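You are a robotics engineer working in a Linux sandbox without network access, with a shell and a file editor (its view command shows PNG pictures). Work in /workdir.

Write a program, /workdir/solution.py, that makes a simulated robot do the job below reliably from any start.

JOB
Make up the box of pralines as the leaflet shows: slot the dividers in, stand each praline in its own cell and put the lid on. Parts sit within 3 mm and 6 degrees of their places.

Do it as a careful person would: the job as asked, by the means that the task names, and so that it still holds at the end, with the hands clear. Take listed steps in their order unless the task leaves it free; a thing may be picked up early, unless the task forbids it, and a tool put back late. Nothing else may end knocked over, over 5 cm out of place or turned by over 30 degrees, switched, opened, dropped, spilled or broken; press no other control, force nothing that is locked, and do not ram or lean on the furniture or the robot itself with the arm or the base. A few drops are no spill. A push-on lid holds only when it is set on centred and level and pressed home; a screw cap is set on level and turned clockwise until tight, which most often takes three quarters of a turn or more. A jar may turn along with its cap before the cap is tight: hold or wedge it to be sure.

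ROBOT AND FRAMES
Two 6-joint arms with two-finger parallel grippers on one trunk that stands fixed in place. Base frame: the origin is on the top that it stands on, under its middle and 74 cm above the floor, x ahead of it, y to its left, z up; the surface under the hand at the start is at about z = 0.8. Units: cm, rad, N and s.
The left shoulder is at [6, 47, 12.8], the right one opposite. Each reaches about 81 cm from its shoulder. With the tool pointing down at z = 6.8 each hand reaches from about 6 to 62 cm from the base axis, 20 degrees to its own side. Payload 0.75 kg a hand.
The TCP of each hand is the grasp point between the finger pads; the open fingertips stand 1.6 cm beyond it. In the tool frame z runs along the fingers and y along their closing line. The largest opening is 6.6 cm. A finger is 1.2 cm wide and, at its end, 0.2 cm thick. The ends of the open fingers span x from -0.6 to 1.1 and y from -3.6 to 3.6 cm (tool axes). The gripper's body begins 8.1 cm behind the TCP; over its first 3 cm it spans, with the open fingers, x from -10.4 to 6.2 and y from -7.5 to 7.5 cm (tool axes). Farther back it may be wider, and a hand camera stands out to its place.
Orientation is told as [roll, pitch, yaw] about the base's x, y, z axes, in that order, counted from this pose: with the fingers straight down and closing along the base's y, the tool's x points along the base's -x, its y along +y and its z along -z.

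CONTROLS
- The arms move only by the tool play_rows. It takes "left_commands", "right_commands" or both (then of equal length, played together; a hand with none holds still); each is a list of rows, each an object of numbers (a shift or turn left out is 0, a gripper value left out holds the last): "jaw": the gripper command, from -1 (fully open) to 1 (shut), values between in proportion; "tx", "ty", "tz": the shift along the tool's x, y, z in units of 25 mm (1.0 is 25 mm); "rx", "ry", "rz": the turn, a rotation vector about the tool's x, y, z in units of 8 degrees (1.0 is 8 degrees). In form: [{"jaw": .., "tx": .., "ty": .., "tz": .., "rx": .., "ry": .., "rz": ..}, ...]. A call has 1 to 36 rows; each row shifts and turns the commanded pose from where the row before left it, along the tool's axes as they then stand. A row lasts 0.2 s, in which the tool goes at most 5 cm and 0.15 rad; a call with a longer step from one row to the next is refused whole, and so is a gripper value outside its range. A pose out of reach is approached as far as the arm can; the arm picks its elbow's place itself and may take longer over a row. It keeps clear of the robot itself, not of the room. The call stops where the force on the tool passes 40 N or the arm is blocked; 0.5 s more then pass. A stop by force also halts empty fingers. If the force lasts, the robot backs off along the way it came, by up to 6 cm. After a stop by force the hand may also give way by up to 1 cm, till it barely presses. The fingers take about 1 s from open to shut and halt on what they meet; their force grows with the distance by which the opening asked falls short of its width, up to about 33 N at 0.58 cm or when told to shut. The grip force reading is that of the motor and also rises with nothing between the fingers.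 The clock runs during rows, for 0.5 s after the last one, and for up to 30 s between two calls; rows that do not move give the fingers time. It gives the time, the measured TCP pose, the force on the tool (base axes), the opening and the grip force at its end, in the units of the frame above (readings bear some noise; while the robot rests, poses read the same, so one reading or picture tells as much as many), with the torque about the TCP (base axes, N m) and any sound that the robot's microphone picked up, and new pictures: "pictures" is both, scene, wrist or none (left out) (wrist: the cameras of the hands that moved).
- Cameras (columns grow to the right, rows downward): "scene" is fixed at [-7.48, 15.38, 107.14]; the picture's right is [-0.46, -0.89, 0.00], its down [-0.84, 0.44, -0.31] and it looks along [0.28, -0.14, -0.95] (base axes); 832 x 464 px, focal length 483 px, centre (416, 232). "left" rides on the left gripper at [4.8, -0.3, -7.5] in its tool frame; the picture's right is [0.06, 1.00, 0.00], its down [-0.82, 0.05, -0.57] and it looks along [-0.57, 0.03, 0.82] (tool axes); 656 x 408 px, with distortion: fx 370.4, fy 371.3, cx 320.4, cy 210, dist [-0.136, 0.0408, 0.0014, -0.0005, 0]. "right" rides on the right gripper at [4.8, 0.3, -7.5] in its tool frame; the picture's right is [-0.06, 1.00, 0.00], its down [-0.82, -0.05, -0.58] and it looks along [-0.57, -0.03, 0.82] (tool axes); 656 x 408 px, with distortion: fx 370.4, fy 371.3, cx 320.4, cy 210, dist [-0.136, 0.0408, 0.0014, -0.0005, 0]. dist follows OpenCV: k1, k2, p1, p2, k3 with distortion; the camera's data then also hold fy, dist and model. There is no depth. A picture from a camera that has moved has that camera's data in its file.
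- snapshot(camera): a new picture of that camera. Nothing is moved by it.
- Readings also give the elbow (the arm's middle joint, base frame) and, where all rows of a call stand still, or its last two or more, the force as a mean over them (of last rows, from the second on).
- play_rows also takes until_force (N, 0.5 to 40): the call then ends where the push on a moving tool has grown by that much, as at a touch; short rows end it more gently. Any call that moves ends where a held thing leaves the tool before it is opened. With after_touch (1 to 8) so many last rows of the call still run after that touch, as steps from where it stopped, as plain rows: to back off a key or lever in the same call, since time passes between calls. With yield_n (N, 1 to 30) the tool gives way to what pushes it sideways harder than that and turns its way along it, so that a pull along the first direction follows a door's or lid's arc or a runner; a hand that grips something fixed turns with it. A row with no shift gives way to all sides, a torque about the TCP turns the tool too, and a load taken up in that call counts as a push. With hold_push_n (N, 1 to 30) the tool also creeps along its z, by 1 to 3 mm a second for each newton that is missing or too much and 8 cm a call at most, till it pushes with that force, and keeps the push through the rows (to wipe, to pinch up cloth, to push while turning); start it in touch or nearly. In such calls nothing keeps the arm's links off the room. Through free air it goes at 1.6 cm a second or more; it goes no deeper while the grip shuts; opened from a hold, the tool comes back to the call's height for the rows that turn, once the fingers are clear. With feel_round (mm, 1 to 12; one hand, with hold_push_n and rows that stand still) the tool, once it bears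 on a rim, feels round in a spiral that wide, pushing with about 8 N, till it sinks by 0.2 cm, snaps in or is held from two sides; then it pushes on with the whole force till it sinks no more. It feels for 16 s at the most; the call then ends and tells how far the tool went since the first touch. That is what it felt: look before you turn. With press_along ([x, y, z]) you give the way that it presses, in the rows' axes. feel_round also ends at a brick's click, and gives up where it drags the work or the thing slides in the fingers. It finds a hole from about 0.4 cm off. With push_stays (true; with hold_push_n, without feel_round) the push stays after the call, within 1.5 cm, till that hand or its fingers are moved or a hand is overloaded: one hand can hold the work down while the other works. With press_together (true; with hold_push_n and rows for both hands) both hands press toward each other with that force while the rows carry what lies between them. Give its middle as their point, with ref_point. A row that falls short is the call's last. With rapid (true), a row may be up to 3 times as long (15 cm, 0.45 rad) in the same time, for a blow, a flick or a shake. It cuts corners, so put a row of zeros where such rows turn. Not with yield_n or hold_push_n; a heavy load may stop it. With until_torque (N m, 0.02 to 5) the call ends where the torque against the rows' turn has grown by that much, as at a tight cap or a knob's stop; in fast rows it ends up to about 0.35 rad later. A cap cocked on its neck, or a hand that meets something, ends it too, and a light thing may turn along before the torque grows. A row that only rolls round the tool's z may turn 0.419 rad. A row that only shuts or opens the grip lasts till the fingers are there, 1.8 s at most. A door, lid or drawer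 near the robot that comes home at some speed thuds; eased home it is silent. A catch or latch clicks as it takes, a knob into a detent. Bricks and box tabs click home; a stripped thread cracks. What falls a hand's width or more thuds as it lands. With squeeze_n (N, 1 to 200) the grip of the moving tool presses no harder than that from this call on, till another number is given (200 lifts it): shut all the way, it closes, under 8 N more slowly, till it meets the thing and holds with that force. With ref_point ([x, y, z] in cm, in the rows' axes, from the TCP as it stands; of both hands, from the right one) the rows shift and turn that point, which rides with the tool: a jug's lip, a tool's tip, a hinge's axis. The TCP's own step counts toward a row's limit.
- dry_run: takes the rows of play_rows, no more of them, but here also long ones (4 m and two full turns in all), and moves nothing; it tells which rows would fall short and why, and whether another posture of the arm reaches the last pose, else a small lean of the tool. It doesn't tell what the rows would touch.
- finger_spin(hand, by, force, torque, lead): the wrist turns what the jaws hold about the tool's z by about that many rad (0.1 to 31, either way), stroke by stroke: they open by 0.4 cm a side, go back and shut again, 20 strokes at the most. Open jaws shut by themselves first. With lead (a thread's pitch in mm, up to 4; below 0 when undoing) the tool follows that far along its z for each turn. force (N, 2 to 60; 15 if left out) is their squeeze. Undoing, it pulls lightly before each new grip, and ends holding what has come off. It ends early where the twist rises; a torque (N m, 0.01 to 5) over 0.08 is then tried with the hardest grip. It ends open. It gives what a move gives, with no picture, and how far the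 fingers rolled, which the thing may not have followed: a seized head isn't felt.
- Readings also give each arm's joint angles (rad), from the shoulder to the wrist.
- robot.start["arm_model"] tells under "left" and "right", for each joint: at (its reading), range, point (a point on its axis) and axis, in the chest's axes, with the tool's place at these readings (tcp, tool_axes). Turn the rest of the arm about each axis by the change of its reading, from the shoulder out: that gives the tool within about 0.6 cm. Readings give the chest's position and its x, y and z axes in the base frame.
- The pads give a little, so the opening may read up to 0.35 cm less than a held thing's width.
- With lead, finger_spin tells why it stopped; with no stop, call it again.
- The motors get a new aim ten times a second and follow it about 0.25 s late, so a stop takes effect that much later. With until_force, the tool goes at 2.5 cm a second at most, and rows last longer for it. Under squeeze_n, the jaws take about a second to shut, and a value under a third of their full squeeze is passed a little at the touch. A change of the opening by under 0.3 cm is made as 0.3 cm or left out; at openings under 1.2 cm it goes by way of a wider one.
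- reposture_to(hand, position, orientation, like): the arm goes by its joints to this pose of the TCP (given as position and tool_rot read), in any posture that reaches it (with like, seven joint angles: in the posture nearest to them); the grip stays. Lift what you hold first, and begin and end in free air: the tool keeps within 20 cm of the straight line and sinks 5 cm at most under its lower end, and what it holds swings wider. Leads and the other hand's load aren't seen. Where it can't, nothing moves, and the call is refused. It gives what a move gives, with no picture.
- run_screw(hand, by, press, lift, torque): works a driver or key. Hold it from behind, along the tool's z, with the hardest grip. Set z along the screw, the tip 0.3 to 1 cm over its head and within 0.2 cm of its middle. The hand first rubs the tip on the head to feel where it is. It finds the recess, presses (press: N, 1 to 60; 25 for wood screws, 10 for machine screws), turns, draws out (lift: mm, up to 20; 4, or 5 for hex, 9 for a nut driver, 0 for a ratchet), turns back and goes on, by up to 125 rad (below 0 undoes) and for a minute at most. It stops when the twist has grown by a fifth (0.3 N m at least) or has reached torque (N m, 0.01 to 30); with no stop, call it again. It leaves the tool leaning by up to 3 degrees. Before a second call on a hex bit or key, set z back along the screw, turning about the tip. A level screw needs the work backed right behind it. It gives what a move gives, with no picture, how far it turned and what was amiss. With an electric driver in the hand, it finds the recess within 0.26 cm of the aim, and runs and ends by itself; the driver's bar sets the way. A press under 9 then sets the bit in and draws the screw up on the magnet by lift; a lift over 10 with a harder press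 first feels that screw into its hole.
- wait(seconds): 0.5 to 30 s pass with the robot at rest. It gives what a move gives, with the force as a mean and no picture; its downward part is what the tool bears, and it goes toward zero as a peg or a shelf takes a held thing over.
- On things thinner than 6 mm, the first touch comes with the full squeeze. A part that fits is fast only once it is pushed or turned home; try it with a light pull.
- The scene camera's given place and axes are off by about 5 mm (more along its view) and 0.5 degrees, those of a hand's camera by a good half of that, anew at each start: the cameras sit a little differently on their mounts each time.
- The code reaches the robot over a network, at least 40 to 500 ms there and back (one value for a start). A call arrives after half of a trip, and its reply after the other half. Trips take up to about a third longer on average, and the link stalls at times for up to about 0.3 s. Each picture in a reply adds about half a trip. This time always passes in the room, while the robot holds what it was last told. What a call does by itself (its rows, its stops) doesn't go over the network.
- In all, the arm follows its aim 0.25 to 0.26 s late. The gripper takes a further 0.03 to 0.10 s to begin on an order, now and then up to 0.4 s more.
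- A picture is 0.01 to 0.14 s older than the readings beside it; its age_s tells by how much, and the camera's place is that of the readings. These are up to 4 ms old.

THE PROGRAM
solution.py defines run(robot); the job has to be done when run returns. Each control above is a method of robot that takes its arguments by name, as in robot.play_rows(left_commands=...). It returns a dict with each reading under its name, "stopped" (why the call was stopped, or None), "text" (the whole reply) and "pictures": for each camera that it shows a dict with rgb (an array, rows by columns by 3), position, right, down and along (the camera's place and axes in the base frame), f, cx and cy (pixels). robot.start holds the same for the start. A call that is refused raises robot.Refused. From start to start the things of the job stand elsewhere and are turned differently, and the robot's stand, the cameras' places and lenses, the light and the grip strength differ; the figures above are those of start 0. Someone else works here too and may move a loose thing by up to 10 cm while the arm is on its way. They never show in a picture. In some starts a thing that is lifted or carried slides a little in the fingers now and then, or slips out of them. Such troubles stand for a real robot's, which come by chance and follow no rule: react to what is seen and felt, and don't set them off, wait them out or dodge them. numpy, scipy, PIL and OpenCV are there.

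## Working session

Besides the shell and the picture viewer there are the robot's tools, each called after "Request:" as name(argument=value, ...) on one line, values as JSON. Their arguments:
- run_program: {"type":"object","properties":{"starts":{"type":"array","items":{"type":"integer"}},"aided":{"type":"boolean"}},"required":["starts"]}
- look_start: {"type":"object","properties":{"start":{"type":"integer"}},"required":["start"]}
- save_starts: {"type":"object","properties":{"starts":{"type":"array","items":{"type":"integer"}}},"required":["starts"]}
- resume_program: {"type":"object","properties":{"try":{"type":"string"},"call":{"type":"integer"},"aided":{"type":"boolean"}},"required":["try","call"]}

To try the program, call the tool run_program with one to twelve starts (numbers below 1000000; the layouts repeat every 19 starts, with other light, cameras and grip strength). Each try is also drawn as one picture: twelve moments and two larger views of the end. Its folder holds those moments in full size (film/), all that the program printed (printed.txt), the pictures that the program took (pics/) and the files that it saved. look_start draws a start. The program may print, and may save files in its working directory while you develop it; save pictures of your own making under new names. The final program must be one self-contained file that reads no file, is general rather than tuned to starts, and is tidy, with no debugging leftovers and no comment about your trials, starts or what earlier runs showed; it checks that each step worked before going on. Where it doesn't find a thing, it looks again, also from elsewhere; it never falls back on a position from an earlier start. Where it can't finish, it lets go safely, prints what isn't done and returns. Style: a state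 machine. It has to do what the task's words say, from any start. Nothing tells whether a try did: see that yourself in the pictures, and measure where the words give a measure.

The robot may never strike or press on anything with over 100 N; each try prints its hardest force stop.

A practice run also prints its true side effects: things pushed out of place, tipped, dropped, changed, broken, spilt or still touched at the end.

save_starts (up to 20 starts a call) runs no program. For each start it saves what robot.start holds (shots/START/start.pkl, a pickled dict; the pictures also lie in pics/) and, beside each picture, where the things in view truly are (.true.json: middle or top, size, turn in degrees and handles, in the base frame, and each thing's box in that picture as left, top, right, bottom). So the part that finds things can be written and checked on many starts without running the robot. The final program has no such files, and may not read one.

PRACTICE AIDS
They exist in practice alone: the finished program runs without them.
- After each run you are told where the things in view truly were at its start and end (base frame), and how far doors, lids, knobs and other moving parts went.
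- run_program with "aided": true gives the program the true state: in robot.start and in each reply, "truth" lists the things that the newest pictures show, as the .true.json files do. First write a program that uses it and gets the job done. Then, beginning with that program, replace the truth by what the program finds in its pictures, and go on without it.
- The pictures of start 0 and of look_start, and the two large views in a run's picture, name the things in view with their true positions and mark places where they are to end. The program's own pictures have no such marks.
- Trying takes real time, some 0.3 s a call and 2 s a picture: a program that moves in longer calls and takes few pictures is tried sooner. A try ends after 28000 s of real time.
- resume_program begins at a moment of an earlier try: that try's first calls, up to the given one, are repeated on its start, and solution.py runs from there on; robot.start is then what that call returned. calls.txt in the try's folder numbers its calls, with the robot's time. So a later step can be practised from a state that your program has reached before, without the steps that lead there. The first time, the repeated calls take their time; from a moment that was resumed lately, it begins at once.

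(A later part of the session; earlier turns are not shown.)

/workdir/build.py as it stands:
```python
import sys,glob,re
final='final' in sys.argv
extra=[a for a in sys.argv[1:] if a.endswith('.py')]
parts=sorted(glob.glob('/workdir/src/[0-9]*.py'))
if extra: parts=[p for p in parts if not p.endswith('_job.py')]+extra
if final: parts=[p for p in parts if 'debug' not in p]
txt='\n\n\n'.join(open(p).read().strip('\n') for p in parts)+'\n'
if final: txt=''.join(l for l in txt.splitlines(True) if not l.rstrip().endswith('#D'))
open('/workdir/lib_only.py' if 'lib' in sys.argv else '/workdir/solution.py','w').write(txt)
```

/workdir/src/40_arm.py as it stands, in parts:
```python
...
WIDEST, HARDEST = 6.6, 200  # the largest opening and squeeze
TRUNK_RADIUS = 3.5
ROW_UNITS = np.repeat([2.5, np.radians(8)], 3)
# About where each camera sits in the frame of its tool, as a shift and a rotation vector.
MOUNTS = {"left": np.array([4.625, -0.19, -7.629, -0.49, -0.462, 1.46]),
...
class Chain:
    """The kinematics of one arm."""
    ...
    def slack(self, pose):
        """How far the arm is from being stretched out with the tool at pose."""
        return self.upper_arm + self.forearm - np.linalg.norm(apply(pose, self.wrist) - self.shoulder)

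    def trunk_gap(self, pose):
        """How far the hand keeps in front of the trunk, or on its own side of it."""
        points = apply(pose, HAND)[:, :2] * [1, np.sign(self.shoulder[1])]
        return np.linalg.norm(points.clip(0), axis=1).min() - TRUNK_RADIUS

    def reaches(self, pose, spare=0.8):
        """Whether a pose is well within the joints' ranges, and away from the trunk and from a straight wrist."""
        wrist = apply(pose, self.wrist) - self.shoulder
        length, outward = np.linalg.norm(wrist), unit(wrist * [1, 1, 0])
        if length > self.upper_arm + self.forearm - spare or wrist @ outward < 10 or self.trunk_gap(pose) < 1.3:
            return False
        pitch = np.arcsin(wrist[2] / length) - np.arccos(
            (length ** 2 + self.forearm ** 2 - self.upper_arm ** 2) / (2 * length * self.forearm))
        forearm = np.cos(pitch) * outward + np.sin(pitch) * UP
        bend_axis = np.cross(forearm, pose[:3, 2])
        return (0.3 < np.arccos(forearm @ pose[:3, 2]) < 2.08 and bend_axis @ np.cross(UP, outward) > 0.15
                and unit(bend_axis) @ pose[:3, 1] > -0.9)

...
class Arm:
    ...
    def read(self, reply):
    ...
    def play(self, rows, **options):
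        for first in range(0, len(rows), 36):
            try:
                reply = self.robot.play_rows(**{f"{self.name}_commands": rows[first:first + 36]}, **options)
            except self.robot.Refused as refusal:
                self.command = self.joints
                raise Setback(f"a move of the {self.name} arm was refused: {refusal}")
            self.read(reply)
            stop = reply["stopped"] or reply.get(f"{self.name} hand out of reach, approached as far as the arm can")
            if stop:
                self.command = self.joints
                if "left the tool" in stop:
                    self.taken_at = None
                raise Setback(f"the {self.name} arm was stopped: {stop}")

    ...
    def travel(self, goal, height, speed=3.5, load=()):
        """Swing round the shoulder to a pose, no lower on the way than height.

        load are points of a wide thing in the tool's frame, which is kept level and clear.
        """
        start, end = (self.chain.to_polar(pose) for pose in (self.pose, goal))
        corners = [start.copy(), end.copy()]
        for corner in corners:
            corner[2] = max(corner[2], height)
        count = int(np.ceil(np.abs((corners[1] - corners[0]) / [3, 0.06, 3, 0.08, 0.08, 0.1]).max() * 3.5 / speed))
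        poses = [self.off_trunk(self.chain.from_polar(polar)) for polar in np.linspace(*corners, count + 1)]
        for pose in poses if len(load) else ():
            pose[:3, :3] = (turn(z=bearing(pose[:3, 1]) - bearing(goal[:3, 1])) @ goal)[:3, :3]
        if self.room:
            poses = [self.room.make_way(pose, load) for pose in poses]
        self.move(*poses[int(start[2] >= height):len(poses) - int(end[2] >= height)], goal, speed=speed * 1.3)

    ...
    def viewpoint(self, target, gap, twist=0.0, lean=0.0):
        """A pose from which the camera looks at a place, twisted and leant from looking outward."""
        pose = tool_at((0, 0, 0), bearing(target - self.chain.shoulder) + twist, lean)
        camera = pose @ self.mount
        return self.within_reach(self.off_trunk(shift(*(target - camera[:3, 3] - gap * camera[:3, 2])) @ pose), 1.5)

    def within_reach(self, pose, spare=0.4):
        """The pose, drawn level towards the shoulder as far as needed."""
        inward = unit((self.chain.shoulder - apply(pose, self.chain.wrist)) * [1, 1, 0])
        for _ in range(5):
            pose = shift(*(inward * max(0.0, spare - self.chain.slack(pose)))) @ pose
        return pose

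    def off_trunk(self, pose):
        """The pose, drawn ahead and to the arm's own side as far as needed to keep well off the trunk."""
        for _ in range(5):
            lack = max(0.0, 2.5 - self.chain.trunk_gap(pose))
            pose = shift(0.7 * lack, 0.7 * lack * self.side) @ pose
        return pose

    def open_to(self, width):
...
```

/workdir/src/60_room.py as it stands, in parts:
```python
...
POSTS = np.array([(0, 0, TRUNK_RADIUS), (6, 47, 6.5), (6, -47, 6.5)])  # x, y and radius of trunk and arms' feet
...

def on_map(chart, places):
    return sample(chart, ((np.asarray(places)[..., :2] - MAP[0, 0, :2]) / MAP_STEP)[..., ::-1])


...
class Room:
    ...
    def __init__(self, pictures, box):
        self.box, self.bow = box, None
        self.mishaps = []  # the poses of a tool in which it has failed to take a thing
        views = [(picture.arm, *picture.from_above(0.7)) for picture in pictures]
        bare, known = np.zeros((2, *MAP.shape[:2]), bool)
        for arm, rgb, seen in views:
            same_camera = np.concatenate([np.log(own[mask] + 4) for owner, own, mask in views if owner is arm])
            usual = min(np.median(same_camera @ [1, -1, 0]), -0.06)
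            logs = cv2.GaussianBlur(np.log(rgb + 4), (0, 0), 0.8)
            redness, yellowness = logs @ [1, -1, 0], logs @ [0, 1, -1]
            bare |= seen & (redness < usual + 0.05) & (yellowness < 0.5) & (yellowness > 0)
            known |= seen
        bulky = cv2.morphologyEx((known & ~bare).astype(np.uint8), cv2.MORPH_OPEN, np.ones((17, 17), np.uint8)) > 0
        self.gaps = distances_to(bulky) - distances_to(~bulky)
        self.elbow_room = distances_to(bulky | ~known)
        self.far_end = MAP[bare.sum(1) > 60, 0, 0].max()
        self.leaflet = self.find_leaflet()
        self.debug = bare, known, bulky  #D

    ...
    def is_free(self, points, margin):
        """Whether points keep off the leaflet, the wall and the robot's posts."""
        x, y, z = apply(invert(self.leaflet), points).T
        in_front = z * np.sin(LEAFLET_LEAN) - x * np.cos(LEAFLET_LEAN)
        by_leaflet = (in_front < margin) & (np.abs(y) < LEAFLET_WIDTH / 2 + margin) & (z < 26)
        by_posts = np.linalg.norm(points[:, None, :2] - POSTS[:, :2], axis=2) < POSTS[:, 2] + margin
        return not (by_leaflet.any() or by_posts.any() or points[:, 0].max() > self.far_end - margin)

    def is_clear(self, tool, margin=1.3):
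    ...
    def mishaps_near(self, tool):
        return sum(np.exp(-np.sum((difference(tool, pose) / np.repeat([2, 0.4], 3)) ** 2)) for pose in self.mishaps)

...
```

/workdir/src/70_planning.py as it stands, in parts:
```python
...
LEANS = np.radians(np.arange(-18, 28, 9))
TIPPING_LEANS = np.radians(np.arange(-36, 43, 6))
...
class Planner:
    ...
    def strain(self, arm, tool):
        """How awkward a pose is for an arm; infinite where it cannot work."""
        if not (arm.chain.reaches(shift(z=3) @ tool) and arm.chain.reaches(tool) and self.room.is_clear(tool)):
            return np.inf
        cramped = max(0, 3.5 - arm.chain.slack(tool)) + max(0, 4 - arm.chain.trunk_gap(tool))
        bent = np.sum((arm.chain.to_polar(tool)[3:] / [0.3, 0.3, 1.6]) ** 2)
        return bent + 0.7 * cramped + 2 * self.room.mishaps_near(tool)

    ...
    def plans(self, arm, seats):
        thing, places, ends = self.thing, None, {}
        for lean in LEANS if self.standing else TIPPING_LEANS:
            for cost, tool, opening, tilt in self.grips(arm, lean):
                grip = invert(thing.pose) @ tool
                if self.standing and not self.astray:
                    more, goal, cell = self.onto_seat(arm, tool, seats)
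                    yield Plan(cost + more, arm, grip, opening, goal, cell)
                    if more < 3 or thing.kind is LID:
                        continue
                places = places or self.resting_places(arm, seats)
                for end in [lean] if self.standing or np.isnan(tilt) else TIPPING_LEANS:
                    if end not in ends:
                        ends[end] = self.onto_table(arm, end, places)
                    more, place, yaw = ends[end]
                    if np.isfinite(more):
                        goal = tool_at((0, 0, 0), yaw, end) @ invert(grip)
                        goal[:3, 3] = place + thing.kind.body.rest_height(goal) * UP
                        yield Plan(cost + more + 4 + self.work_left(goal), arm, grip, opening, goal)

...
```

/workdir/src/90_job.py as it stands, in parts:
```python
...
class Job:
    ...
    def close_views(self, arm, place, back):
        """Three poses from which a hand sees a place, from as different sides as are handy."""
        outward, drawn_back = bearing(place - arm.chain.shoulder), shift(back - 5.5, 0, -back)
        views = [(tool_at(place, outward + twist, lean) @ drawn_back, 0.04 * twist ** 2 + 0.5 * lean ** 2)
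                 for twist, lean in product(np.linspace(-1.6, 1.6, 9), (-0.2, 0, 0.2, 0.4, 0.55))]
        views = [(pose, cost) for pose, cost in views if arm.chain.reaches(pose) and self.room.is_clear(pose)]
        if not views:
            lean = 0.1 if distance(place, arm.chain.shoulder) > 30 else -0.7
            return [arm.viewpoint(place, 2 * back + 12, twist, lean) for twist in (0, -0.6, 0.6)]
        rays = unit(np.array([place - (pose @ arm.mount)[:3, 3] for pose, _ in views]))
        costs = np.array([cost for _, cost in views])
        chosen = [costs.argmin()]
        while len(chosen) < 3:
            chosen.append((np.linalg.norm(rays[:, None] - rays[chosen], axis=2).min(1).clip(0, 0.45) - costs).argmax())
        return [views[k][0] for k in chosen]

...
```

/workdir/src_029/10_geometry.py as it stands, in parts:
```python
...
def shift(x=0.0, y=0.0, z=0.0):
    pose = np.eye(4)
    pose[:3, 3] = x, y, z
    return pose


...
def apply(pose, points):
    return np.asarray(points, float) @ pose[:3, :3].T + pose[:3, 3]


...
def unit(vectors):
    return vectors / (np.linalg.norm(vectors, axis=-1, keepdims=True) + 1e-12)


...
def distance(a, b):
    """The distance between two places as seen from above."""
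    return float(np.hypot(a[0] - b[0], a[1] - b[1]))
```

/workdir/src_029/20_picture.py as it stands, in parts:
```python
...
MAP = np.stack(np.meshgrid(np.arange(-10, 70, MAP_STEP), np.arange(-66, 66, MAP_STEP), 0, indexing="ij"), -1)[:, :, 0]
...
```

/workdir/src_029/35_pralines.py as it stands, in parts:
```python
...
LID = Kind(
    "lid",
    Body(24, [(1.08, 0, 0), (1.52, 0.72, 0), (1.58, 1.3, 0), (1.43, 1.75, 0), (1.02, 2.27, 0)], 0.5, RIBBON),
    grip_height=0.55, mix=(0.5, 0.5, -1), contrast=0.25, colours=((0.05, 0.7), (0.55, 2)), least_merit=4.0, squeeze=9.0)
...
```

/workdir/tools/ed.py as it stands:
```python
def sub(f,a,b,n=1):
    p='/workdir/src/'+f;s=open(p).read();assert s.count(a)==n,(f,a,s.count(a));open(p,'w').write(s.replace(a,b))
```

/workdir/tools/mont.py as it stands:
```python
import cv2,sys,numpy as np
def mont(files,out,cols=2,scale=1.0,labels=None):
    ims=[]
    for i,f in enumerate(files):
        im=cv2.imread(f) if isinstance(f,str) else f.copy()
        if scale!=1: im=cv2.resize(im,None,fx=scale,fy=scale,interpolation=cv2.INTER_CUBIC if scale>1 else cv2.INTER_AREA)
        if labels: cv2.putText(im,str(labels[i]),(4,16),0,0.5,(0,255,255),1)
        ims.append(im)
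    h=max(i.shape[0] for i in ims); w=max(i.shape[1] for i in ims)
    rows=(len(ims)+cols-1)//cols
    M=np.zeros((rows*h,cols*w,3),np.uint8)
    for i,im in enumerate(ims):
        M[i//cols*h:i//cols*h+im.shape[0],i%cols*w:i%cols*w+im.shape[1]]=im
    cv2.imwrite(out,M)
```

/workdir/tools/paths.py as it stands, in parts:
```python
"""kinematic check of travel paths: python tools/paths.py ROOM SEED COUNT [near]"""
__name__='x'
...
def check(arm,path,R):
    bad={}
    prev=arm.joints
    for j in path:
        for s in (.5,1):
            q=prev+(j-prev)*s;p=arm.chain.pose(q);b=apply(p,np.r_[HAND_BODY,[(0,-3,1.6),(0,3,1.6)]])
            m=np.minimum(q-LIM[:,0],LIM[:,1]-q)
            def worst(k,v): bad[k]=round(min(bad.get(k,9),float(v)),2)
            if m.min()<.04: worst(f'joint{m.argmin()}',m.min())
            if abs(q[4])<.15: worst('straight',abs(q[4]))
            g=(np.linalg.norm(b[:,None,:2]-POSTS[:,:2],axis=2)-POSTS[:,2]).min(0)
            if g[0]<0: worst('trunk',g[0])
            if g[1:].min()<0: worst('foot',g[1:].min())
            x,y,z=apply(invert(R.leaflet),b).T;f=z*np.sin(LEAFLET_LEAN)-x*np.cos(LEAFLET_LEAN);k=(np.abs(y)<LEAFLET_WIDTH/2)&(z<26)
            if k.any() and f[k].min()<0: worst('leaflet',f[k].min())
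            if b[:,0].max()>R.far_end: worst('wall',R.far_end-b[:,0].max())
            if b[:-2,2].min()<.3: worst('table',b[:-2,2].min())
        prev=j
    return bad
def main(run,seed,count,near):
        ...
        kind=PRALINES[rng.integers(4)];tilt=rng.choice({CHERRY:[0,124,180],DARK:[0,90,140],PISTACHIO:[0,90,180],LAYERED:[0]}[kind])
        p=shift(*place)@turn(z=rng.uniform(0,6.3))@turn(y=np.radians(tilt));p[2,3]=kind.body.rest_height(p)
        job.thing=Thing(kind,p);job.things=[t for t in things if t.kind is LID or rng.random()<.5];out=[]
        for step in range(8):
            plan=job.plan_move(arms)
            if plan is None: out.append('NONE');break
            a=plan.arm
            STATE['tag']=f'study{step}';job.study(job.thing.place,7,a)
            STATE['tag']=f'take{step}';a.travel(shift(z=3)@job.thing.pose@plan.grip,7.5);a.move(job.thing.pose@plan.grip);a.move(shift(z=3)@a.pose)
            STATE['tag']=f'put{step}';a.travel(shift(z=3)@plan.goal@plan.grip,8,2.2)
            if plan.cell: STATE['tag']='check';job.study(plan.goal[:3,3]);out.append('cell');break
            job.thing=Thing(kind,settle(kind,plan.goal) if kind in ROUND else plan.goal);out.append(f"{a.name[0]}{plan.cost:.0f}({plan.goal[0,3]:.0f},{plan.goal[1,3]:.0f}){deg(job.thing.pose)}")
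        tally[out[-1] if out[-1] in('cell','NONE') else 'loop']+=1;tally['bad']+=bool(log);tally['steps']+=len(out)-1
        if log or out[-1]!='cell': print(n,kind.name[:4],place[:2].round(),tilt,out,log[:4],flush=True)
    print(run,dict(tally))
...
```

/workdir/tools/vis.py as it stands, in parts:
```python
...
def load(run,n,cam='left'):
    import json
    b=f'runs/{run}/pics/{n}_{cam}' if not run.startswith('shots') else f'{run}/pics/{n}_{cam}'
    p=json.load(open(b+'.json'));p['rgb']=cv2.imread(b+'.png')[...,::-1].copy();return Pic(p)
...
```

```bash
cd /workdir && export OMP_NUM_THREADS=1 && cat > /tmp/an5.py <<'EOF'
import pickle,numpy as np
from scipy.optimize import minimize
np.set_printoptions(precision=2,suppress=True,linewidth=150)
P,Y,S,E,ok,N=pickle.load(open('/tmp/D.pkl','rb'))
P,Y,S,E=P[ok],Y[ok],S[ok],E[ok]
def seg(pts,a,b):
    d=(b-a)[:,None];t=np.clip(((pts-a[:,None])*d).sum(2)/(d*d).sum(2),0,1)
    return np.linalg.norm(pts-a[:,None]-t[...,None]*d,axis=2)
def gap(x,upper=True):
    c=x[2:].reshape(-1,4);H=c[:,:3]@P[:,:3,:3].swapaxes(1,2)+P[:,None,:3,3]
    d=seg(H,S*[1,1,0],S+[0,0,x[0]])
    if upper: d=np.minimum(d,seg(H,S,E)+x[1])
    return d-c[:,3]
rng=np.random.default_rng(0)
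for upper in (False,True):
  for K in (2,3,4,6):
    best=None
    for t in range(3):
        c=np.array([(5,0,-7,10),(-5,0,-9,10),(0,0,0,6),(0,0,-16,9),(0,4,-7,8),(0,-4,-7,8)],float)[:K]+rng.normal(0,1.5*(t>0),(K,4))
        def loss(x):
            g=-np.log(np.exp(-3*gap(x,upper).clip(-30,30)).sum(1))/3
            return np.logaddexp(0,np.where(Y==1,g,-g)*2.5)@np.where(Y==1,3,1)/len(Y)
        r=minimize(loss,np.r_[0,0,c.ravel()],method='L-BFGS-B',options=dict(maxiter=80))
        if best is None or r.fun<best.fun: best=r
    g=gap(best.x,upper).min(1)
    print(upper,K,round(best.fun,3),best.x[:2],best.x[2:].reshape(-1,4).round(1).tolist());print('   hit',np.percentile(g[Y==1],[0,5,50,95,99,100]),'free',np.percentile(g[Y==0],[0,1,5,50]),flush=True)
EOF
timeout 550 python /tmp/an5.py
```

```text
False 2 0.853 [-10.57   0.  ] [[-0.2, 2.3, -4.0, 16.4], [-0.2, -1.7, -3.8, 16.7]]
   hit [-3.09 -1.83 -0.58  1.48  3.29  5.08] free [-2.24 -1.42 -0.82  0.84]
False 3 0.915 [-10.87   0.  ] [[5.3, -0.5, -6.2, 10.6], [-0.5, -0.0, -4.7, 18.4], [0.7, 0.9, -1.4, 5.7]]
   hit [-4.35 -2.06 -0.56  1.31  3.21  4.71] free [-3.5  -1.8  -1.05  0.86]
False 4 0.915 [-10.87   0.  ] [[-0.5, -0.0, -4.7, 18.4], [-1.1, 0.7, -11.4, 15.7], [-0.0, -0.2, 0.3, 6.9], [0.0, -0.0, -16.0, 9.0]]
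   hit [-4.35 -2.06 -0.56  1.31  3.22  4.71] free [-3.5  -1.8  -1.05  0.86]
False 6 0.765 [-10.73   0.  ] [[0.0, -2.0, -3.4, 16.2], [-4.2, 0.7, -11.0, 16.2], [-9.4, 0.0, 9.1, 8.8], [0.5, -0.5, -18.9, 8.8], [0.0, 2.8, -3.4, 15.8], [2.7, -7.9, -6.8, 11.6]]
   hit [-2.85 -1.79 -0.52  0.96  3.2   5.12] free [-2.08 -1.39 -0.77  0.85]
True 2 1.724 [ 0.38 -2.56] [[10.3, -6.3, -7.9, 3.9], [-0.3, 0.2, -13.8, 14.7]]
   hit [-5.82 -3.15 -0.3   2.23  3.27  3.86] free [-5.16 -3.39 -2.33  0.85]
True 3 0.768 [-12.14   8.22] [[-0.6, -0.0, -4.7, 19.0], [-1.7, -4.2, -11.1, 12.2], [-0.8, 2.0, 1.4, 5.6]]
   hit [-4.4  -2.05 -0.49  0.87  1.44  3.15] free [-3.58 -1.82 -0.9   0.8 ]
True 4 1.739 [ 0.25 -1.64] [[2.2, -0.0, -12.1, 13.9], [-1.9, 0.0, -16.4, 16.2], [-0.1, 6.6, 1.1, 0.9], [-4.4, 0.2, -17.6, 7.5]]
   hit [-5.51 -3.1  -0.34  2.14  2.7   3.21] free [-5.01 -3.8  -2.49  0.79]
True 6 1.49 [ 0.22 -1.6 ] [[10.2, -6.8, -7.1, 4.5], [-3.5, 0.2, -17.0, 16.0], [0.4, -3.9, -2.3, 5.1], [4.6, 4.3, -9.0, 9.2], [2.5, 1.8, -7.7, 6.0], [2.9, -13.5, -11.3, 2.5]]
   hit [-4.77 -2.93 -0.35  1.81  2.73  3.76] free [-4.31 -3.31 -2.09  0.81]
```

```bash
cd /workdir && export OMP_NUM_THREADS=1 && cat > /tmp/an6.py <<'EOF'
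import pickle,numpy as np
from scipy.optimize import minimize
np.set_printoptions(precision=2,suppress=True,linewidth=150)
P,Y,S,E,ok,N=pickle.load(open('/tmp/D.pkl','rb'))
P,Y,S,E=P[ok],Y[ok],S[ok],E[ok]
def seg(pts,a,b):
    d=(b-a)[:,None];t=np.clip(((pts-a[:,None])*d).sum(2)/((d*d).sum(2)+1e-9),0,1)
    return np.linalg.norm(pts-a[:,None]-t[...,None]*d,axis=2)
def gap(x):
    c=x[6:].reshape(-1,4);H=c[:,:3]@P[:,:3,:3].swapaxes(1,2)+P[:,None,:3,3]
    rel=np.abs(H-(S*[1,1,0])[:,None]-[x[5],0,x[2]])-[abs(x[0]),abs(x[1]),0]
    d=np.linalg.norm(rel.clip(0),axis=2)
    return np.concatenate([d-c[:,3],seg(H,S,E)+x[3]-c[:,3],np.linalg.norm(H-S[:,None],axis=2)+x[4]-c[:,3]],1)
rng=np.random.default_rng(0)
for K in (1,2,3,5):
    best=None
    for t in range(3):
        c=np.array([(0,0,-5,13),(0,0,-15,13),(5,0,-7,10),(0,3,-3,9),(0,-3,-3,9)],float)[:K]+rng.normal(0,1.5*(t>0),(K,4))
        def loss(x):
            g=-np.log(np.exp(-3*gap(x).clip(-30,30)).sum(1))/3
            return np.logaddexp(0,np.where(Y==1,g,-g)*2.5)@np.where(Y==1,3,1)/len(Y)
        r=minimize(loss,np.r_[2,5,3,5,5,0,c.ravel()],method='L-BFGS-B',options=dict(maxiter=100))
        if best is None or r.fun<best.fun: best=r
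    g=gap(best.x).min(1)
    print(K,round(best.fun,3),best.x[:6],best.x[6:].reshape(-1,4).round(1).tolist(),np.bincount(gap(best.x).argmin(1)[Y==1]));print('   hit',np.percentile(g[Y==1],[0,5,50,95,99,100]),'free',np.percentile(g[Y==0],[0,1,5,50]),flush=True)
EOF
timeout 550 python /tmp/an6.py
```

```text
1 0.743 [ 2.79  1.88  2.63  5.04  9.5  -0.52] [[-0.6, -0.0, -4.6, 15.8]] [469  83]
   hit [-4.58 -2.   -0.5   0.83  1.37  2.36] free [-3.74 -1.78 -0.91  0.83]
2 0.743 [ 2.79  1.88  2.63  5.04  9.31 -0.52] [[-0.6, -0.0, -4.6, 15.8], [1.4, 0.1, -16.1, 11.6]] [469   0  83]
   hit [-4.58 -2.   -0.5   0.83  1.37  2.36] free [-3.74 -1.78 -0.91  0.83]
3 0.738 [ 2.88  1.88  2.62  5.03 14.5  -0.59] [[-0.7, -0.0, -4.5, 15.7], [-0.0, 1.0, -16.9, 13.6], [10.1, -0.6, -8.0, 6.5]] [466   0   4  82]
   hit [-4.54 -2.   -0.49  0.82  1.39  2.31] free [-3.7  -1.74 -0.89  0.82]
5 0.592 [ 2.8   2.18  3.52  4.49  8.07 -0.38] [[0.1, 3.0, -3.1, 12.4], [-0.2, -2.9, -5.8, 13.2], [8.6, -0.6, -9.1, 7.2], [-0.2, 1.9, -5.1, 9.4], [0.1, -3.1, -1.9, 11.5]] [237  68   4   0 157  40   5   0   0  41]
   hit [-2.68 -1.51 -0.54  0.61  1.31  2.76] free [-1.85 -1.11 -0.54  0.87]
```

```bash
cd /workdir && export OMP_NUM_THREADS=1 && cat > /tmp/an7.py <<'EOF'
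import pickle,numpy as np
from scipy.optimize import minimize
np.set_printoptions(precision=2,suppress=True,linewidth=150)
P,Y,S,E,ok,N=pickle.load(open('/tmp/D.pkl','rb'))
P,Y,S,E=P[ok],Y[ok],S[ok],E[ok]
def pts(c): return np.asarray(c)@P[:,:3,:3].swapaxes(1,2)+P[:,None,:3,3]-(S*[1,1,0])[:,None]
def m1(x):
    H=pts([(0,x[0],x[1]),(0,-x[0],x[1])])
    return np.concatenate([np.linalg.norm(H-[0,0,x[2]],axis=2)-x[3],np.linalg.norm(H-[0,0,12.8],axis=2)-x[4]],1)
def m2(x):
    H=pts([(0,x[0],x[1]),(0,-x[0],x[1]),(x[5],0,x[6])])
    return np.concatenate([np.linalg.norm(H-[0,0,x[2]],axis=2)-x[3],np.linalg.norm(H-[0,0,12.8],axis=2)-x[4]],1)
def m3(x):
    H=pts([(0,x[0],x[1]),(0,-x[0],x[1]),(x[5],0,x[6]),(0,x[7],x[8]),(0,-x[7],x[8])])
    return np.concatenate([np.linalg.norm((np.abs(H-[0,0,x[2]])-[x[9],x[10],0]).clip(0),axis=2)-x[3],np.linalg.norm(H-[0,0,12.8],axis=2)-x[4]],1)
def m4(x):
    H=pts([(0,x[0],x[1]),(0,-x[0],x[1]),(x[5],0,x[6]),(0,x[7],x[8]),(0,-x[7],x[8])])
    return np.concatenate([np.linalg.norm(H-[0,0,x[2]],axis=2)-x[3],np.linalg.norm(H-[0,0,12.8],axis=2)-x[4]],1)
for gap,x0 in ((m1,[3,-4,2.5,15,9]),(m2,[3,-4,2.5,15,9,4,-9]),(m3,[6,-6,2.5,10,7,6,-9,3,0,2,2]),(m4,[6,-6,2.5,12,7,6,-9,3,0])):
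    def loss(x):
        g=-np.log(np.exp(-5*gap(x).clip(-30,30)).sum(1))/5
        return np.logaddexp(0,np.where(Y==1,g,-g)*2.5)@np.where(Y==1,3,1)/len(Y)
    best=minimize(loss,x0,method='L-BFGS-B',options=dict(maxiter=200))
    g=gap(best.x).min(1)
    print(gap.__name__,round(best.fun,3),best.x,np.bincount(gap(best.x).argmin(1)[Y==1]));print('   hit',np.percentile(g[Y==1],[0,5,50,95,99,100]),'free',np.percentile(g[Y==0],[0,1,5,50]),flush=True)
EOF
timeout 550 python /tmp/an7.py
```

```text
m1 0.699 [ 2.4  -3.37  1.1  16.5   8.65] [244 221  36  51]
   hit [-3.22 -1.75 -0.57  0.93  1.67  3.31] free [-2.38 -1.36 -0.7   0.86]
m2 0.677 [ 2.66 -3.05  1.1  16.16  8.31  2.95 -9.72] [240 219   7  36  50]
   hit [-2.99 -1.73 -0.55  0.87  1.51  3.38] free [-2.15 -1.33 -0.71  0.85]
m3 0.601 [ 4.72 -6.23  3.89 11.    7.67  3.46 -9.23  2.92 -2.19  3.1   2.83] [ 42  42  12 190 174   3   5   0  37  47]
   hit [-2.34 -1.55 -0.57  0.64  1.38  2.39] free [-1.6  -1.05 -0.59  0.86]
m4 0.648 [ 5.2  -7.1   1.13 15.57  7.8   3.54 -9.49  2.79 -2.32] [ 29  38   9 210 182   6   1   0  31  46]
   hit [-2.66 -1.64 -0.52  0.69  1.41  2.69] free [-1.81 -1.21 -0.69  0.86]
```

```bash
cd /workdir && cp -r src src_034 && cat > /tmp/e1.py <<'EOF'
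exec(open('tools/ed.py').read())
sub('40_arm.py','''    def reaches(self, pose, spare=0.8):
        """Whether a pose is well within the joints' ranges, and away from the trunk and from a straight wrist."""
''','''    def foot_gap(self, pose):
        """How far the fingers keep from the space that the arm leaves round its own foot and over it."""
        points = apply(pose, [(0, -2.4, -3.4), (0, 2.4, -3.4)]) - [*self.shoulder[:2], 1.1]
        return min(np.linalg.norm(points, axis=1).min() - 15.2, np.linalg.norm(points[:, :2], axis=1).min() - 9.5)

    def body_gap(self, pose):
        return min(self.trunk_gap(pose), self.foot_gap(pose))

    def reaches(self, pose, spare=0.8):
        """Whether a pose is well within the joints' ranges, and away from the body and from a straight wrist."""
''')
sub('40_arm.py','or self.trunk_gap(pose) < 1.3:','or self.body_gap(pose) < 1.3:')
sub('40_arm.py','''    def off_trunk(self, pose):
        """The pose, drawn ahead and to the arm's own side as far as needed to keep well off the trunk."""
        for _ in range(5):
            lack = max(0.0, 2.5 - self.chain.trunk_gap(pose))
            pose = shift(0.7 * lack, 0.7 * lack * self.side) @ pose
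        return pose
''','''    def off_body(self, pose):
        """The pose, drawn level as far as needed to keep well off the trunk and off the arm's own foot."""
        outward = unit((pose[:3, 3] - self.chain.shoulder) * [1, 1, 0])
        for _ in range(5):
            lack = max(0.0, 2.5 - self.chain.trunk_gap(pose))
            pose = shift(0.7 * lack, 0.7 * lack * self.side) @ pose
            pose = shift(*(outward * max(0.0, 3.5 - self.chain.foot_gap(pose)))) @ pose
        return pose
''')
sub('40_arm.py','poses = [self.off_trunk(','poses = [self.off_body(')
sub('40_arm.py','self.within_reach(self.off_trunk(','self.within_reach(self.off_body(')
sub('40_arm.py','''            if stop:
                self.command = self.joints
''','''            if stop:
                if self.room:
                    self.room.mishaps.append(self.chain.pose(self.command + self.joint_errors))
                self.command = self.joints
''')
sub('70_planning.py','arm.chain.trunk_gap(tool)','arm.chain.body_gap(tool)')
sub('60_room.py','# the poses of a tool in which it has failed to take a thing','# the poses that a tool has failed to get to, or to take a thing in')
sub('90_job.py','''        costs = np.array([cost for _, cost in views])
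''','''        costs = np.array([cost + 0.1 * max(0, 4 - arm.chain.body_gap(pose)) + 0.3 * self.room.mishaps_near(pose)
                          for pose, cost in views])
''')
EOF
python /tmp/e1.py && grep -n "trunk" src/*.py; cat src/10_geometry.py | sed -n 1,102p
```

```text
src/40_arm.py:59:    def trunk_gap(self, pose):
src/40_arm.py:60:        """How far the hand keeps in front of the trunk, or on its own side of it."""
src/40_arm.py:70:        return min(self.trunk_gap(pose), self.foot_gap(pose))
src/40_arm.py:253:        """The pose, drawn level as far as needed to keep well off the trunk and off the arm's own foot."""
src/40_arm.py:256:            lack = max(0.0, 2.5 - self.chain.trunk_gap(pose))
src/60_room.py:11:POSTS = np.array([(0, 0, TRUNK_RADIUS), (6, 47, 6.5), (6, -47, 6.5)])  # x, y and radius of trunk and arms' feet
src/60_room.py:128:        """Places on the bare table in front of the trunk, and how far each is from the nearest thing."""
"""Make up a box of pralines: slot the dividers in, fill the cells and put the lid on.

Lengths are in cm and angles in rad. A pose is a 4 x 4 matrix in the base frame.
"""
from dataclasses import dataclass
from itertools import product

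import cv2
import numpy as np
from scipy.ndimage import map_coordinates
from scipy.optimize import least_squares
from scipy.spatial.transform import Rotation


class Setback(Exception):
    """A step did not work. The job goes on from the given state, or else tries the same one again."""

    def __init__(self, reason, state=None):
        super().__init__(reason)
        self.state = state


# ---------------------------------------------------------------- geometry

UP = np.array([0.0, 0.0, 1.0])
POINTING_DOWN = np.diag([-1.0, 1.0, -1.0, 1.0])


def shift(x=0.0, y=0.0, z=0.0):
    pose = np.eye(4)
    pose[:3, 3] = x, y, z
    return pose


def turn(x=0.0, y=0.0, z=0.0):
    """The pose that turns by a rotation vector."""
    pose = np.eye(4)
    pose[:3, :3] = cv2.Rodrigues(np.array([x, y, z], float))[0]
    return pose


def to_pose(vector):
    return shift(*vector[:3]) @ turn(*vector[3:])


def to_vector(pose):
    return np.r_[pose[:3, 3], Rotation.from_matrix(pose[:3, :3]).as_rotvec()]


def invert(pose):
    inverse = np.eye(4)
    inverse[:3, :3] = pose[:3, :3].T
    inverse[:3, 3] = -pose[:3, 3] @ pose[:3, :3]
    return inverse


def apply(pose, points):
    return np.asarray(points, float) @ pose[:3, :3].T + pose[:3, 3]


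def difference(goal, pose):
    """The shift and turn, in base axes, that lead from pose to goal."""
    return np.r_[goal[:3, 3] - pose[:3, 3], Rotation.from_matrix(goal[:3, :3] @ pose[:3, :3].T).as_rotvec()]


def nudge(pose, change):
    """The pose shifted, and turned about its own origin, in base axes."""
    moved = turn(*change[3:]) @ pose
    moved[:3, 3] = pose[:3, 3] + change[:3]
    return moved


def on_table(x, y, yaw):
    return shift(x, y) @ turn(z=yaw)


def tool_at(place, yaw=0.0, lean=0.0):
    """A tool pose that points down; a lean swings its fingers the way that its camera looks."""
    return shift(*place) @ turn(z=yaw) @ turn(y=-lean) @ POINTING_DOWN


def bearing(vector):
    return np.arctan2(vector[1], vector[0])


def wrap(angle, period=2 * np.pi):
    return (angle + period / 2) % period - period / 2


def unit(vectors):
    return vectors / (np.linalg.norm(vectors, axis=-1, keepdims=True) + 1e-12)


def lattice(*spans):
    """All points of a grid about the origin, from a half width and a step for each axis."""
    axes = [step * np.arange(-round(half / step), round(half / step) + 1) for half, step in spans]
    return np.array(list(product(*axes)))


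def distance(a, b):
    """The distance between two places as seen from above."""
    return float(np.hypot(a[0] - b[0], a[1] - b[1]))
```

```bash
cd /workdir && export OMP_NUM_THREADS=1 && python build.py && python - <<'EOF'
s=open('tools/paths.py').read()
s=s.replace("""            if g[1:].min()<0: worst('foot',g[1:].min())
""","""            H=apply(p,[(0,4.72,-6.23),(0,-4.72,-6.23),(3.46,0,-9.23),(0,2.92,-2.19),(0,-2.92,-2.19)])-arm.chain.shoulder*[1,1,0]
            fg=min(np.linalg.norm((np.abs(H-[0,0,3.89])-[3.1,2.83,0]).clip(0),axis=1).min()-11,np.linalg.norm(H-[0,0,12.8],axis=1).min()-7.67)
            if fg<.7: worst('foot',fg)
""")
s=s.replace("""            STATE['tag']=f'take{step}'""","""            if step==0: STATE['tag']='around';a.travel(a.viewpoint(job.thing.place,32,0,-.25),8.5)
            STATE['tag']=f'take{step}'""")
s=s.replace("place[:2].round(),tilt","place[:2].round(),round(distance(place,(6,-47))),tilt")
open('tools/paths.py','w').write(s)
EOF
cat > /tmp/an8.py <<'EOF'
exec(open('/workdir/tools/dev.py').read())
out,model,chest=pickle.load(open('/workdir/probe2.pkl','rb'))
ch={n:Chain(model[n],np.array(chest)) for n in model}
B=pickle.load(open('/tmp/B.pkl','rb'))
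g=[(b[0],ch[b[3]].body_gap(b[4])) for b in B]
for kind in set(k for k,_ in g):
    v=np.array([x for k,x in g if k==kind]);print(kind,len(v),(v>1.3).sum(),(v>2.5).sum(),(v>3.4).sum(),v.max())
EOF
python /tmp/an8.py; (timeout 500 python tools/paths.py 021_start117 1 30 foot > /tmp/p1.txt &  timeout 500 python tools/paths.py 021_start120 2 30 foot > /tmp/p2.txt; wait); cut -c1-230 /tmp/p1.txt /tmp/p2.txt
```

```text
joint 1 at its end 4 0 0 0 -0.7073399074354008
joint 5 at its end 108 0 0 0 0.41571454579025335
joint 1, 5 at its  1 0 0 0 -6.482420005929102
the arm can't take 13 0 0 0 0.08062786916197062
the arm would meet 805 119 20 4 4.63128424508977
2 pist [ 21. -39.] 17 90 ['r70(42,-42)90', 'r26(42,-42)0', 'cell'] [('take0', 'r', {'foot': 0.42}), ('take0', 'r', {'foot': 0.5})]
4 laye [ 21. -49.] 15 0 ['NONE'] []
5 laye [ 21. -36.] 19 0 ['cell'] [('take0', 'r', {'foot': 0.09}), ('take0', 'r', {'foot': 0.47})]
6 pist [ 12. -35.] 13 90 ['NONE'] []
7 cher [ 19. -37.] 17 180 ['r77(42,-46)124', 'r47(42,-42)52', 'r10(42,-42)0', 'cell'] [('study0', 'r', {'foot': 0.65}), ('take0', 'r', {'foot': 0.66}), ('take0', 'r', {'foot': 0.69})]
10 cher [ 10. -28.] 19 124 ['r48(42,-42)52', 'r10(42,-42)0', 'cell'] [('take0', 'r', {'foot': -0.44}), ('take0', 'r', {'foot': -0.15})]
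11 cher [ 12. -33.] 16 124 ['r103(42,-42)124', 'r45(42,-42)52', 'r10(42,-42)0', 'cell'] [('study0', 'r', {'foot': 0.08}), ('study0', 'r', {'foot': 0.59})]
16 laye [ 15. -36.] 14 0 ['NONE'] []
18 laye [  8. -33.] 14 0 ['NONE'] []
19 cher [ 22. -35.] 20 124 ['r46(42,-42)52', 'r10(42,-42)0', 'cell'] [('take0', 'r', {'foot': -0.62}), ('take0', 'r', {'foot': -0.32})]
21 laye [ 20. -40.] 16 0 ['cell'] [('study0', 'r', {'foot': 0.46}), ('study0', 'r', {'foot': 0.15})]
26 cher [ 11. -34.] 14 124 ['NONE'] []
28 laye [ 20. -43.] 15 0 ['NONE'] []
29 cher [ 13. -31.] 17 124 ['r82(42,-42)124', 'r47(42,-42)52', 'r10(42,-42)0', 'cell'] [('take0', 'r', {'foot': 0.35}), ('take0', 'r', {'foot': 0.68})]
021_start117 {'cell': 24, 'bad': 8, 'steps': 35, 'NONE': 6}
1 laye [ 20. -49.] 14 0 ['NONE'] []
2 laye [ 18. -46.] 12 0 ['NONE'] []
3 pist [ 19. -49.] 13 180 ['NONE'] []
4 dark [ 19. -44.] 13 0 ['NONE'] []
5 laye [ 19. -49.] 13 0 ['NONE'] []
9 dark [ 19. -47.] 13 140 ['NONE'] []
10 laye [  8. -29.] 18 0 ['cell'] [('take0', 'r', {'foot': 0.66})]
12 laye [ 19. -48.] 13 0 ['NONE'] []
18 laye [  8. -32.] 15 0 ['NONE'] []
19 pist [ 19. -49.] 13 0 ['NONE'] []
20 laye [ 18. -48.] 12 0 ['NONE'] []
21 cher [ 19. -46.] 13 180 ['NONE'] []
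22 laye [ 19. -46.] 13 0 ['NONE'] []
23 laye [ 18. -50.] 13 0 ['NONE'] []
27 laye [  8. -33.] 14 0 ['NONE'] []
28 pist [ 19. -45.] 13 0 ['NONE'] []
021_start120 {'cell': 15, 'bad': 1, 'steps': 23, 'NONE': 15}
```

```bash
cd /workdir && export OMP_NUM_THREADS=1 && cat > /tmp/e2.py <<'EOF'
exec(open('tools/ed.py').read())
sub('40_arm.py','''        """How far the fingers keep from the space that the arm leaves round its own foot and over it."""
        points = apply(pose, [(0, -2.4, -3.4), (0, 2.4, -3.4)]) - [*self.shoulder[:2], 1.1]
        return min(np.linalg.norm(points, axis=1).min() - 15.2, np.linalg.norm(points[:, :2], axis=1).min() - 9.5)
''','''        """How far the hand keeps from the space that the arm leaves round its own foot and over it."""
        points = apply(pose, KNUCKLES) - [*self.shoulder[:2], 3.9]
        from_foot = np.linalg.norm((np.abs(points) - [3, 3, 0]).clip(0), axis=1)
        return min(from_foot.min() - 9.7, np.linalg.norm(points[:, :2], axis=1).min() - 6.7)
''')
sub('40_arm.py','''TRUNK_RADIUS = 3.5
''','''TRUNK_RADIUS = 3.5
KNUCKLES = [(0, -2.9, -2.2), (0, 2.9, -2.2), (0, -4.7, -6.2), (0, 4.7, -6.2), (3.5, 0, -9.2)]  # in the tool's frame
''')
sub('70_planning.py','''        cramped = max(0, 3.5 - arm.chain.slack(tool)) + max(0, 4 - arm.chain.body_gap(tool))
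''','''        cramped = max(0, 3.5 - arm.chain.slack(tool)) + max(0, 4 - arm.chain.body_gap(tool)) ** 3
''')
sub('70_planning.py','''        thing, places, ends = self.thing, None, {}
        for lean in LEANS if self.standing else TIPPING_LEANS:
''','''        thing, places, ends = self.thing, None, {}
        cornered = thing.kind is not LID and distance(thing.place, arm.chain.shoulder) < 16
        for lean in LEANS if self.standing and not cornered else TIPPING_LEANS:
''')
sub('70_planning.py','''                if self.standing and not self.astray:
''','''                if self.standing and not self.astray and not cornered:
''')
EOF
python /tmp/e2.py && python build.py && python /tmp/an8.py; (timeout 500 python tools/paths.py 021_start117 1 30 foot > /tmp/p1.txt &  timeout 500 python tools/paths.py 021_start120 2 30 foot > /tmp/p2.txt; wait); cut -c1-230 /tmp/p1.txt /tmp/p2.txt
```

```text
joint 1 at its end 4 0 0 0 -1.533435760651641
joint 1, 5 at its  1 0 0 0 -5.8304056793997505
joint 5 at its end 108 5 0 0 2.4194802479037376
the arm can't take 13 0 0 0 -3.200253584691792
the arm would meet 805 100 6 1 3.637260698285992
2 pist [ 21. -39.] 17 90 ['r77(42,-42)90', 'r26(42,-42)0', 'cell'] [('take0', 'r', {'foot': 0.16}), ('take0', 'r', {'foot': 0.25})]
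6 pist [ 12. -35.] 13 90 ['NONE'] []
7 cher [ 19. -37.] 17 180 ['r78(42,-46)124', 'r47(42,-42)52', 'r10(42,-42)0', 'cell'] [('study0', 'r', {'foot': 0.65})]
10 cher [ 10. -28.] 19 124 ['r61(11,-15)52', 'r11(11,-15)0', 'cell'] [('take0', 'r', {'foot': 0.25}), ('take0', 'r', {'foot': 0.56})]
11 cher [ 12. -33.] 16 124 ['r100(42,-42)124', 'r43(42,-42)52', 'r10(42,-42)0', 'cell'] [('take0', 'r', {'foot': 0.43}), ('take0', 'r', {'foot': 0.51})]
16 laye [ 15. -36.] 14 0 ['NONE'] []
18 laye [  8. -33.] 14 0 ['r16(18,-3)0', 'cell'] [('study1', 'r', {'joint4': -0.15})]
19 cher [ 22. -35.] 20 124 ['r59(42,-42)52', 'r10(42,-42)0', 'cell'] [('take0', 'r', {'foot': 0.17}), ('take0', 'r', {'foot': 0.47})]
21 laye [ 20. -40.] 16 0 ['cell'] [('study0', 'r', {'foot': 0.15})]
26 cher [ 11. -34.] 14 124 ['r100(42,-42)124', 'r47(42,-42)52', 'r10(42,-42)0', 'cell'] [('take0', 'r', {'foot': 0.42}), ('take0', 'r', {'foot': 0.5})]
28 laye [ 20. -43.] 15 0 ['r21(17,-6)0', 'cell'] [('take0', 'r', {'foot': 0.3}), ('take0', 'r', {'foot': 0.37}), ('study1', 'r', {'joint4': 0.03})]
021_start117 {'cell': 28, 'bad': 9, 'steps': 44, 'NONE': 2}
1 laye [ 20. -49.] 14 0 ['NONE'] []
2 laye [ 18. -46.] 12 0 ['NONE'] []
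3 pist [ 19. -49.] 13 180 ['r82(44,-45)90', 'r24(44,-45)0', 'cell'] [('take0', 'r', {'foot': 0.64}), ('take0', 'r', {'foot': 0.29}), ('take0', 'r', {'foot': 0.32})]
4 dark [ 19. -44.] 13 0 ['r39(22,-46)0', 'r4(24,-50)0', 'cell'] [('take0', 'r', {'foot': 0.43}), ('take0', 'r', {'foot': -0.1}), ('take0', 'r', {'foot': -0.03}), ('study1', 'r', {'foot': 0.55})]
5 laye [ 19. -49.] 13 0 ['NONE'] []
8 pist [ 20. -49.] 14 0 ['r9(22,-50)0', 'r4(24,-46)0', 'cell'] [('study1', 'r', {'foot': 0.35})]
12 laye [ 19. -48.] 13 0 ['r16(22,-48)0', 'r4(22,-48)0', 'r4(22,-48)0', 'r4(22,-48)0', 'r4(22,-48)0', 'r4(22,-48)0', 'r4(22,-48)0', 'r4(22,-48)0'] [('study0', 'r', {'foot': 0.67}), ('take0', 'r', {'foot': 0.62}), ('take0', 'r', {'
15 dark [ 20. -47.] 14 90 ['r78(42,-48)90', 'r27(42,-48)0', 'cell'] [('take0', 'r', {'foot': 0.23}), ('take0', 'r', {'foot': 0.31})]
18 laye [  8. -32.] 15 0 ['r24(22,-46)0', 'r4(22,-46)0', 'r4(22,-46)0', 'r4(22,-46)0', 'r4(22,-46)0', 'r4(22,-46)0', 'r4(22,-46)0', 'r4(22,-46)0'] [('take0', 'r', {'foot': 0.25}), ('take0', 'r', {'foot': 0.34}), ('study1', 'r', {'
19 pist [ 19. -49.] 13 0 ['r18(22,-50)0', 'r4(24,-46)0', 'cell'] [('take0', 'r', {'foot': 0.39}), ('take0', 'r', {'foot': 0.47}), ('study1', 'r', {'foot': 0.35})]
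20 laye [ 18. -48.] 12 0 ['NONE'] []
21 cher [ 19. -46.] 13 180 ['r83(42,-48)124', 'r42(42,-48)52', 'r10(42,-48)0', 'cell'] [('take0', 'r', {'foot': 0.38}), ('take0', 'r', {'foot': 0.44})]
22 laye [ 19. -46.] 13 0 ['r14(22,-46)0', 'r4(22,-46)0', 'r4(22,-46)0', 'r4(22,-46)0', 'r4(22,-46)0', 'r4(22,-46)0', 'r4(22,-46)0', 'r4(22,-46)0'] [('study1', 'r', {'foot': 0.55}), ('study1', 'r', {'foot': 0.47}), ('study2', 'r', 
23 laye [ 18. -50.] 13 0 ['NONE'] []
25 cher [ 21. -45.] 15 124 ['r91(42,-48)124', 'r44(42,-44)52', 'r11(42,-44)0', 'cell'] [('take0', 'r', {'foot': 0.57}), ('take0', 'r', {'foot': 0.66})]
27 laye [  8. -33.] 14 0 ['r23(22,-46)0', 'r4(22,-46)0', 'r4(22,-46)0', 'r4(22,-46)0', 'r4(22,-46)0', 'r4(22,-46)0', 'r4(22,-46)0', 'r4(22,-46)0'] [('take0', 'r', {'foot': 0.6}), ('take0', 'r', {'foot': 0.65}), ('study1', 'r', {'f
28 pist [ 19. -45.] 13 0 ['r12(20,-54)0', 'r6(18,-62)0', 'cell'] [('study1', 'r', {'foot': 0.55})]
021_start120 {'cell': 21, 'bad': 12, 'steps': 66, 'NONE': 5, 'loop': 4}
```

```bash
cd /workdir && export OMP_NUM_THREADS=1 && cat > /tmp/e3.py <<'EOF'
exec(open('tools/ed.py').read())
sub('60_room.py','''        """Places on the bare table in front of the trunk, and how far each is from the nearest thing."""
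        places = MAP[::6, ::6].reshape(-1, 3)
        places = places[(places[:, 0] > 3) & (np.linalg.norm(places, axis=1) > 18)]
''','''        """Places on the bare table well in front of the robot, and how far each is from the nearest thing."""
        places = MAP[::6, ::6].reshape(-1, 3)
        places = places[(places[:, 0] > 3) & (gaps_to_posts(places) > 14.5)]
''')
sub('60_room.py','''        by_posts = np.linalg.norm(points[:, None, :2] - POSTS[:, :2], axis=2) < POSTS[:, 2] + margin
        return not (by_leaflet.any() or by_posts.any() or points[:, 0].max() > self.far_end - margin)
''','''        return not by_leaflet.any() and min(gaps_to_posts(points).min(), self.far_end - points[:, 0].max()) > margin
''')
sub('60_room.py','''def on_map(chart, places):
''','''def gaps_to_posts(points):
    return (np.linalg.norm(points[:, None, :2] - POSTS[:, :2], axis=2) - POSTS[:, 2]).min(1)


def on_map(chart, places):
''')
EOF
python /tmp/e3.py && python build.py; (timeout 560 python tools/paths.py 021_start125 3 50 > /tmp/p1.txt &  timeout 560 python tools/paths.py 021_start120 2 30 foot > /tmp/p2.txt; wait); cut -c1-150 /tmp/p1.txt; grep -v "'cell'\] \|NONE'\]" /tmp/p2.txt | cut -c1-150
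```

```text
021_start125 {'cell': 50, 'bad': 0, 'steps': 47}
021_start120 {'cell': 25, 'bad': 9, 'steps': 38, 'NONE': 5}
```

```bash
cd /workdir && python tools/lint.py; cat src/15_debug.py | head -30
```

```text
once: ['__getattr__', 'time']
undefined: set()
attrs never read: {'residual', 'debug', 'state'}
longest [161, 173, 175, 190, 247] 11
import pickle, time
np.set_printoptions(suppress=True, linewidth=200, precision=2)
LOG = []
LAGS = []
STATE = dict(tag="", truth=None, extra={})
def note(*a):
    print(*[round(x, 2) if isinstance(x, float) else x for x in a], flush=True)
def record(picture):
    a = picture.arm
    picture.index = len(LOG)
    LOG.append(dict(tag=STATE["tag"], cam=a.name if a else "scene", data={k: v for k, v in picture.data.items() if k != "rgb"},
                    sum=int(picture.data["rgb"].sum()), joints=picture.joints, opening=picture.opening, truth=STATE["truth"],
                    errors=a.joint_errors.copy() if a else None, mount=a.mount.copy() if a else None, extra=dict(STATE["extra"])))
class Spy:
    def __init__(s, robot):
        s.robot = robot; s.start = robot.start; s.Refused = robot.Refused; s.calls = 0; s.clock = 0; STATE['spy'] = s
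    def __getattr__(s, name):
        def call(**k):
            r = getattr(s.robot, name)(**k); s.calls += 1
            if r.get("truth"): STATE["truth"] = r["truth"]
            s.clock = r.get("clock", s.clock)
            return r
        return call
    def save(s):
        pickle.dump(({k: v for k, v in s.start.items() if k != "pictures"}, LOG), open("log.pkl", "wb")); pickle.dump(LAGS, open("lags.pkl", "wb"))
def mm(v): return np.asarray(v) * np.repeat([10, 57.3], 3)
def saving(run):
    def wrapped(robot):
        try: run(robot)
        finally:
```

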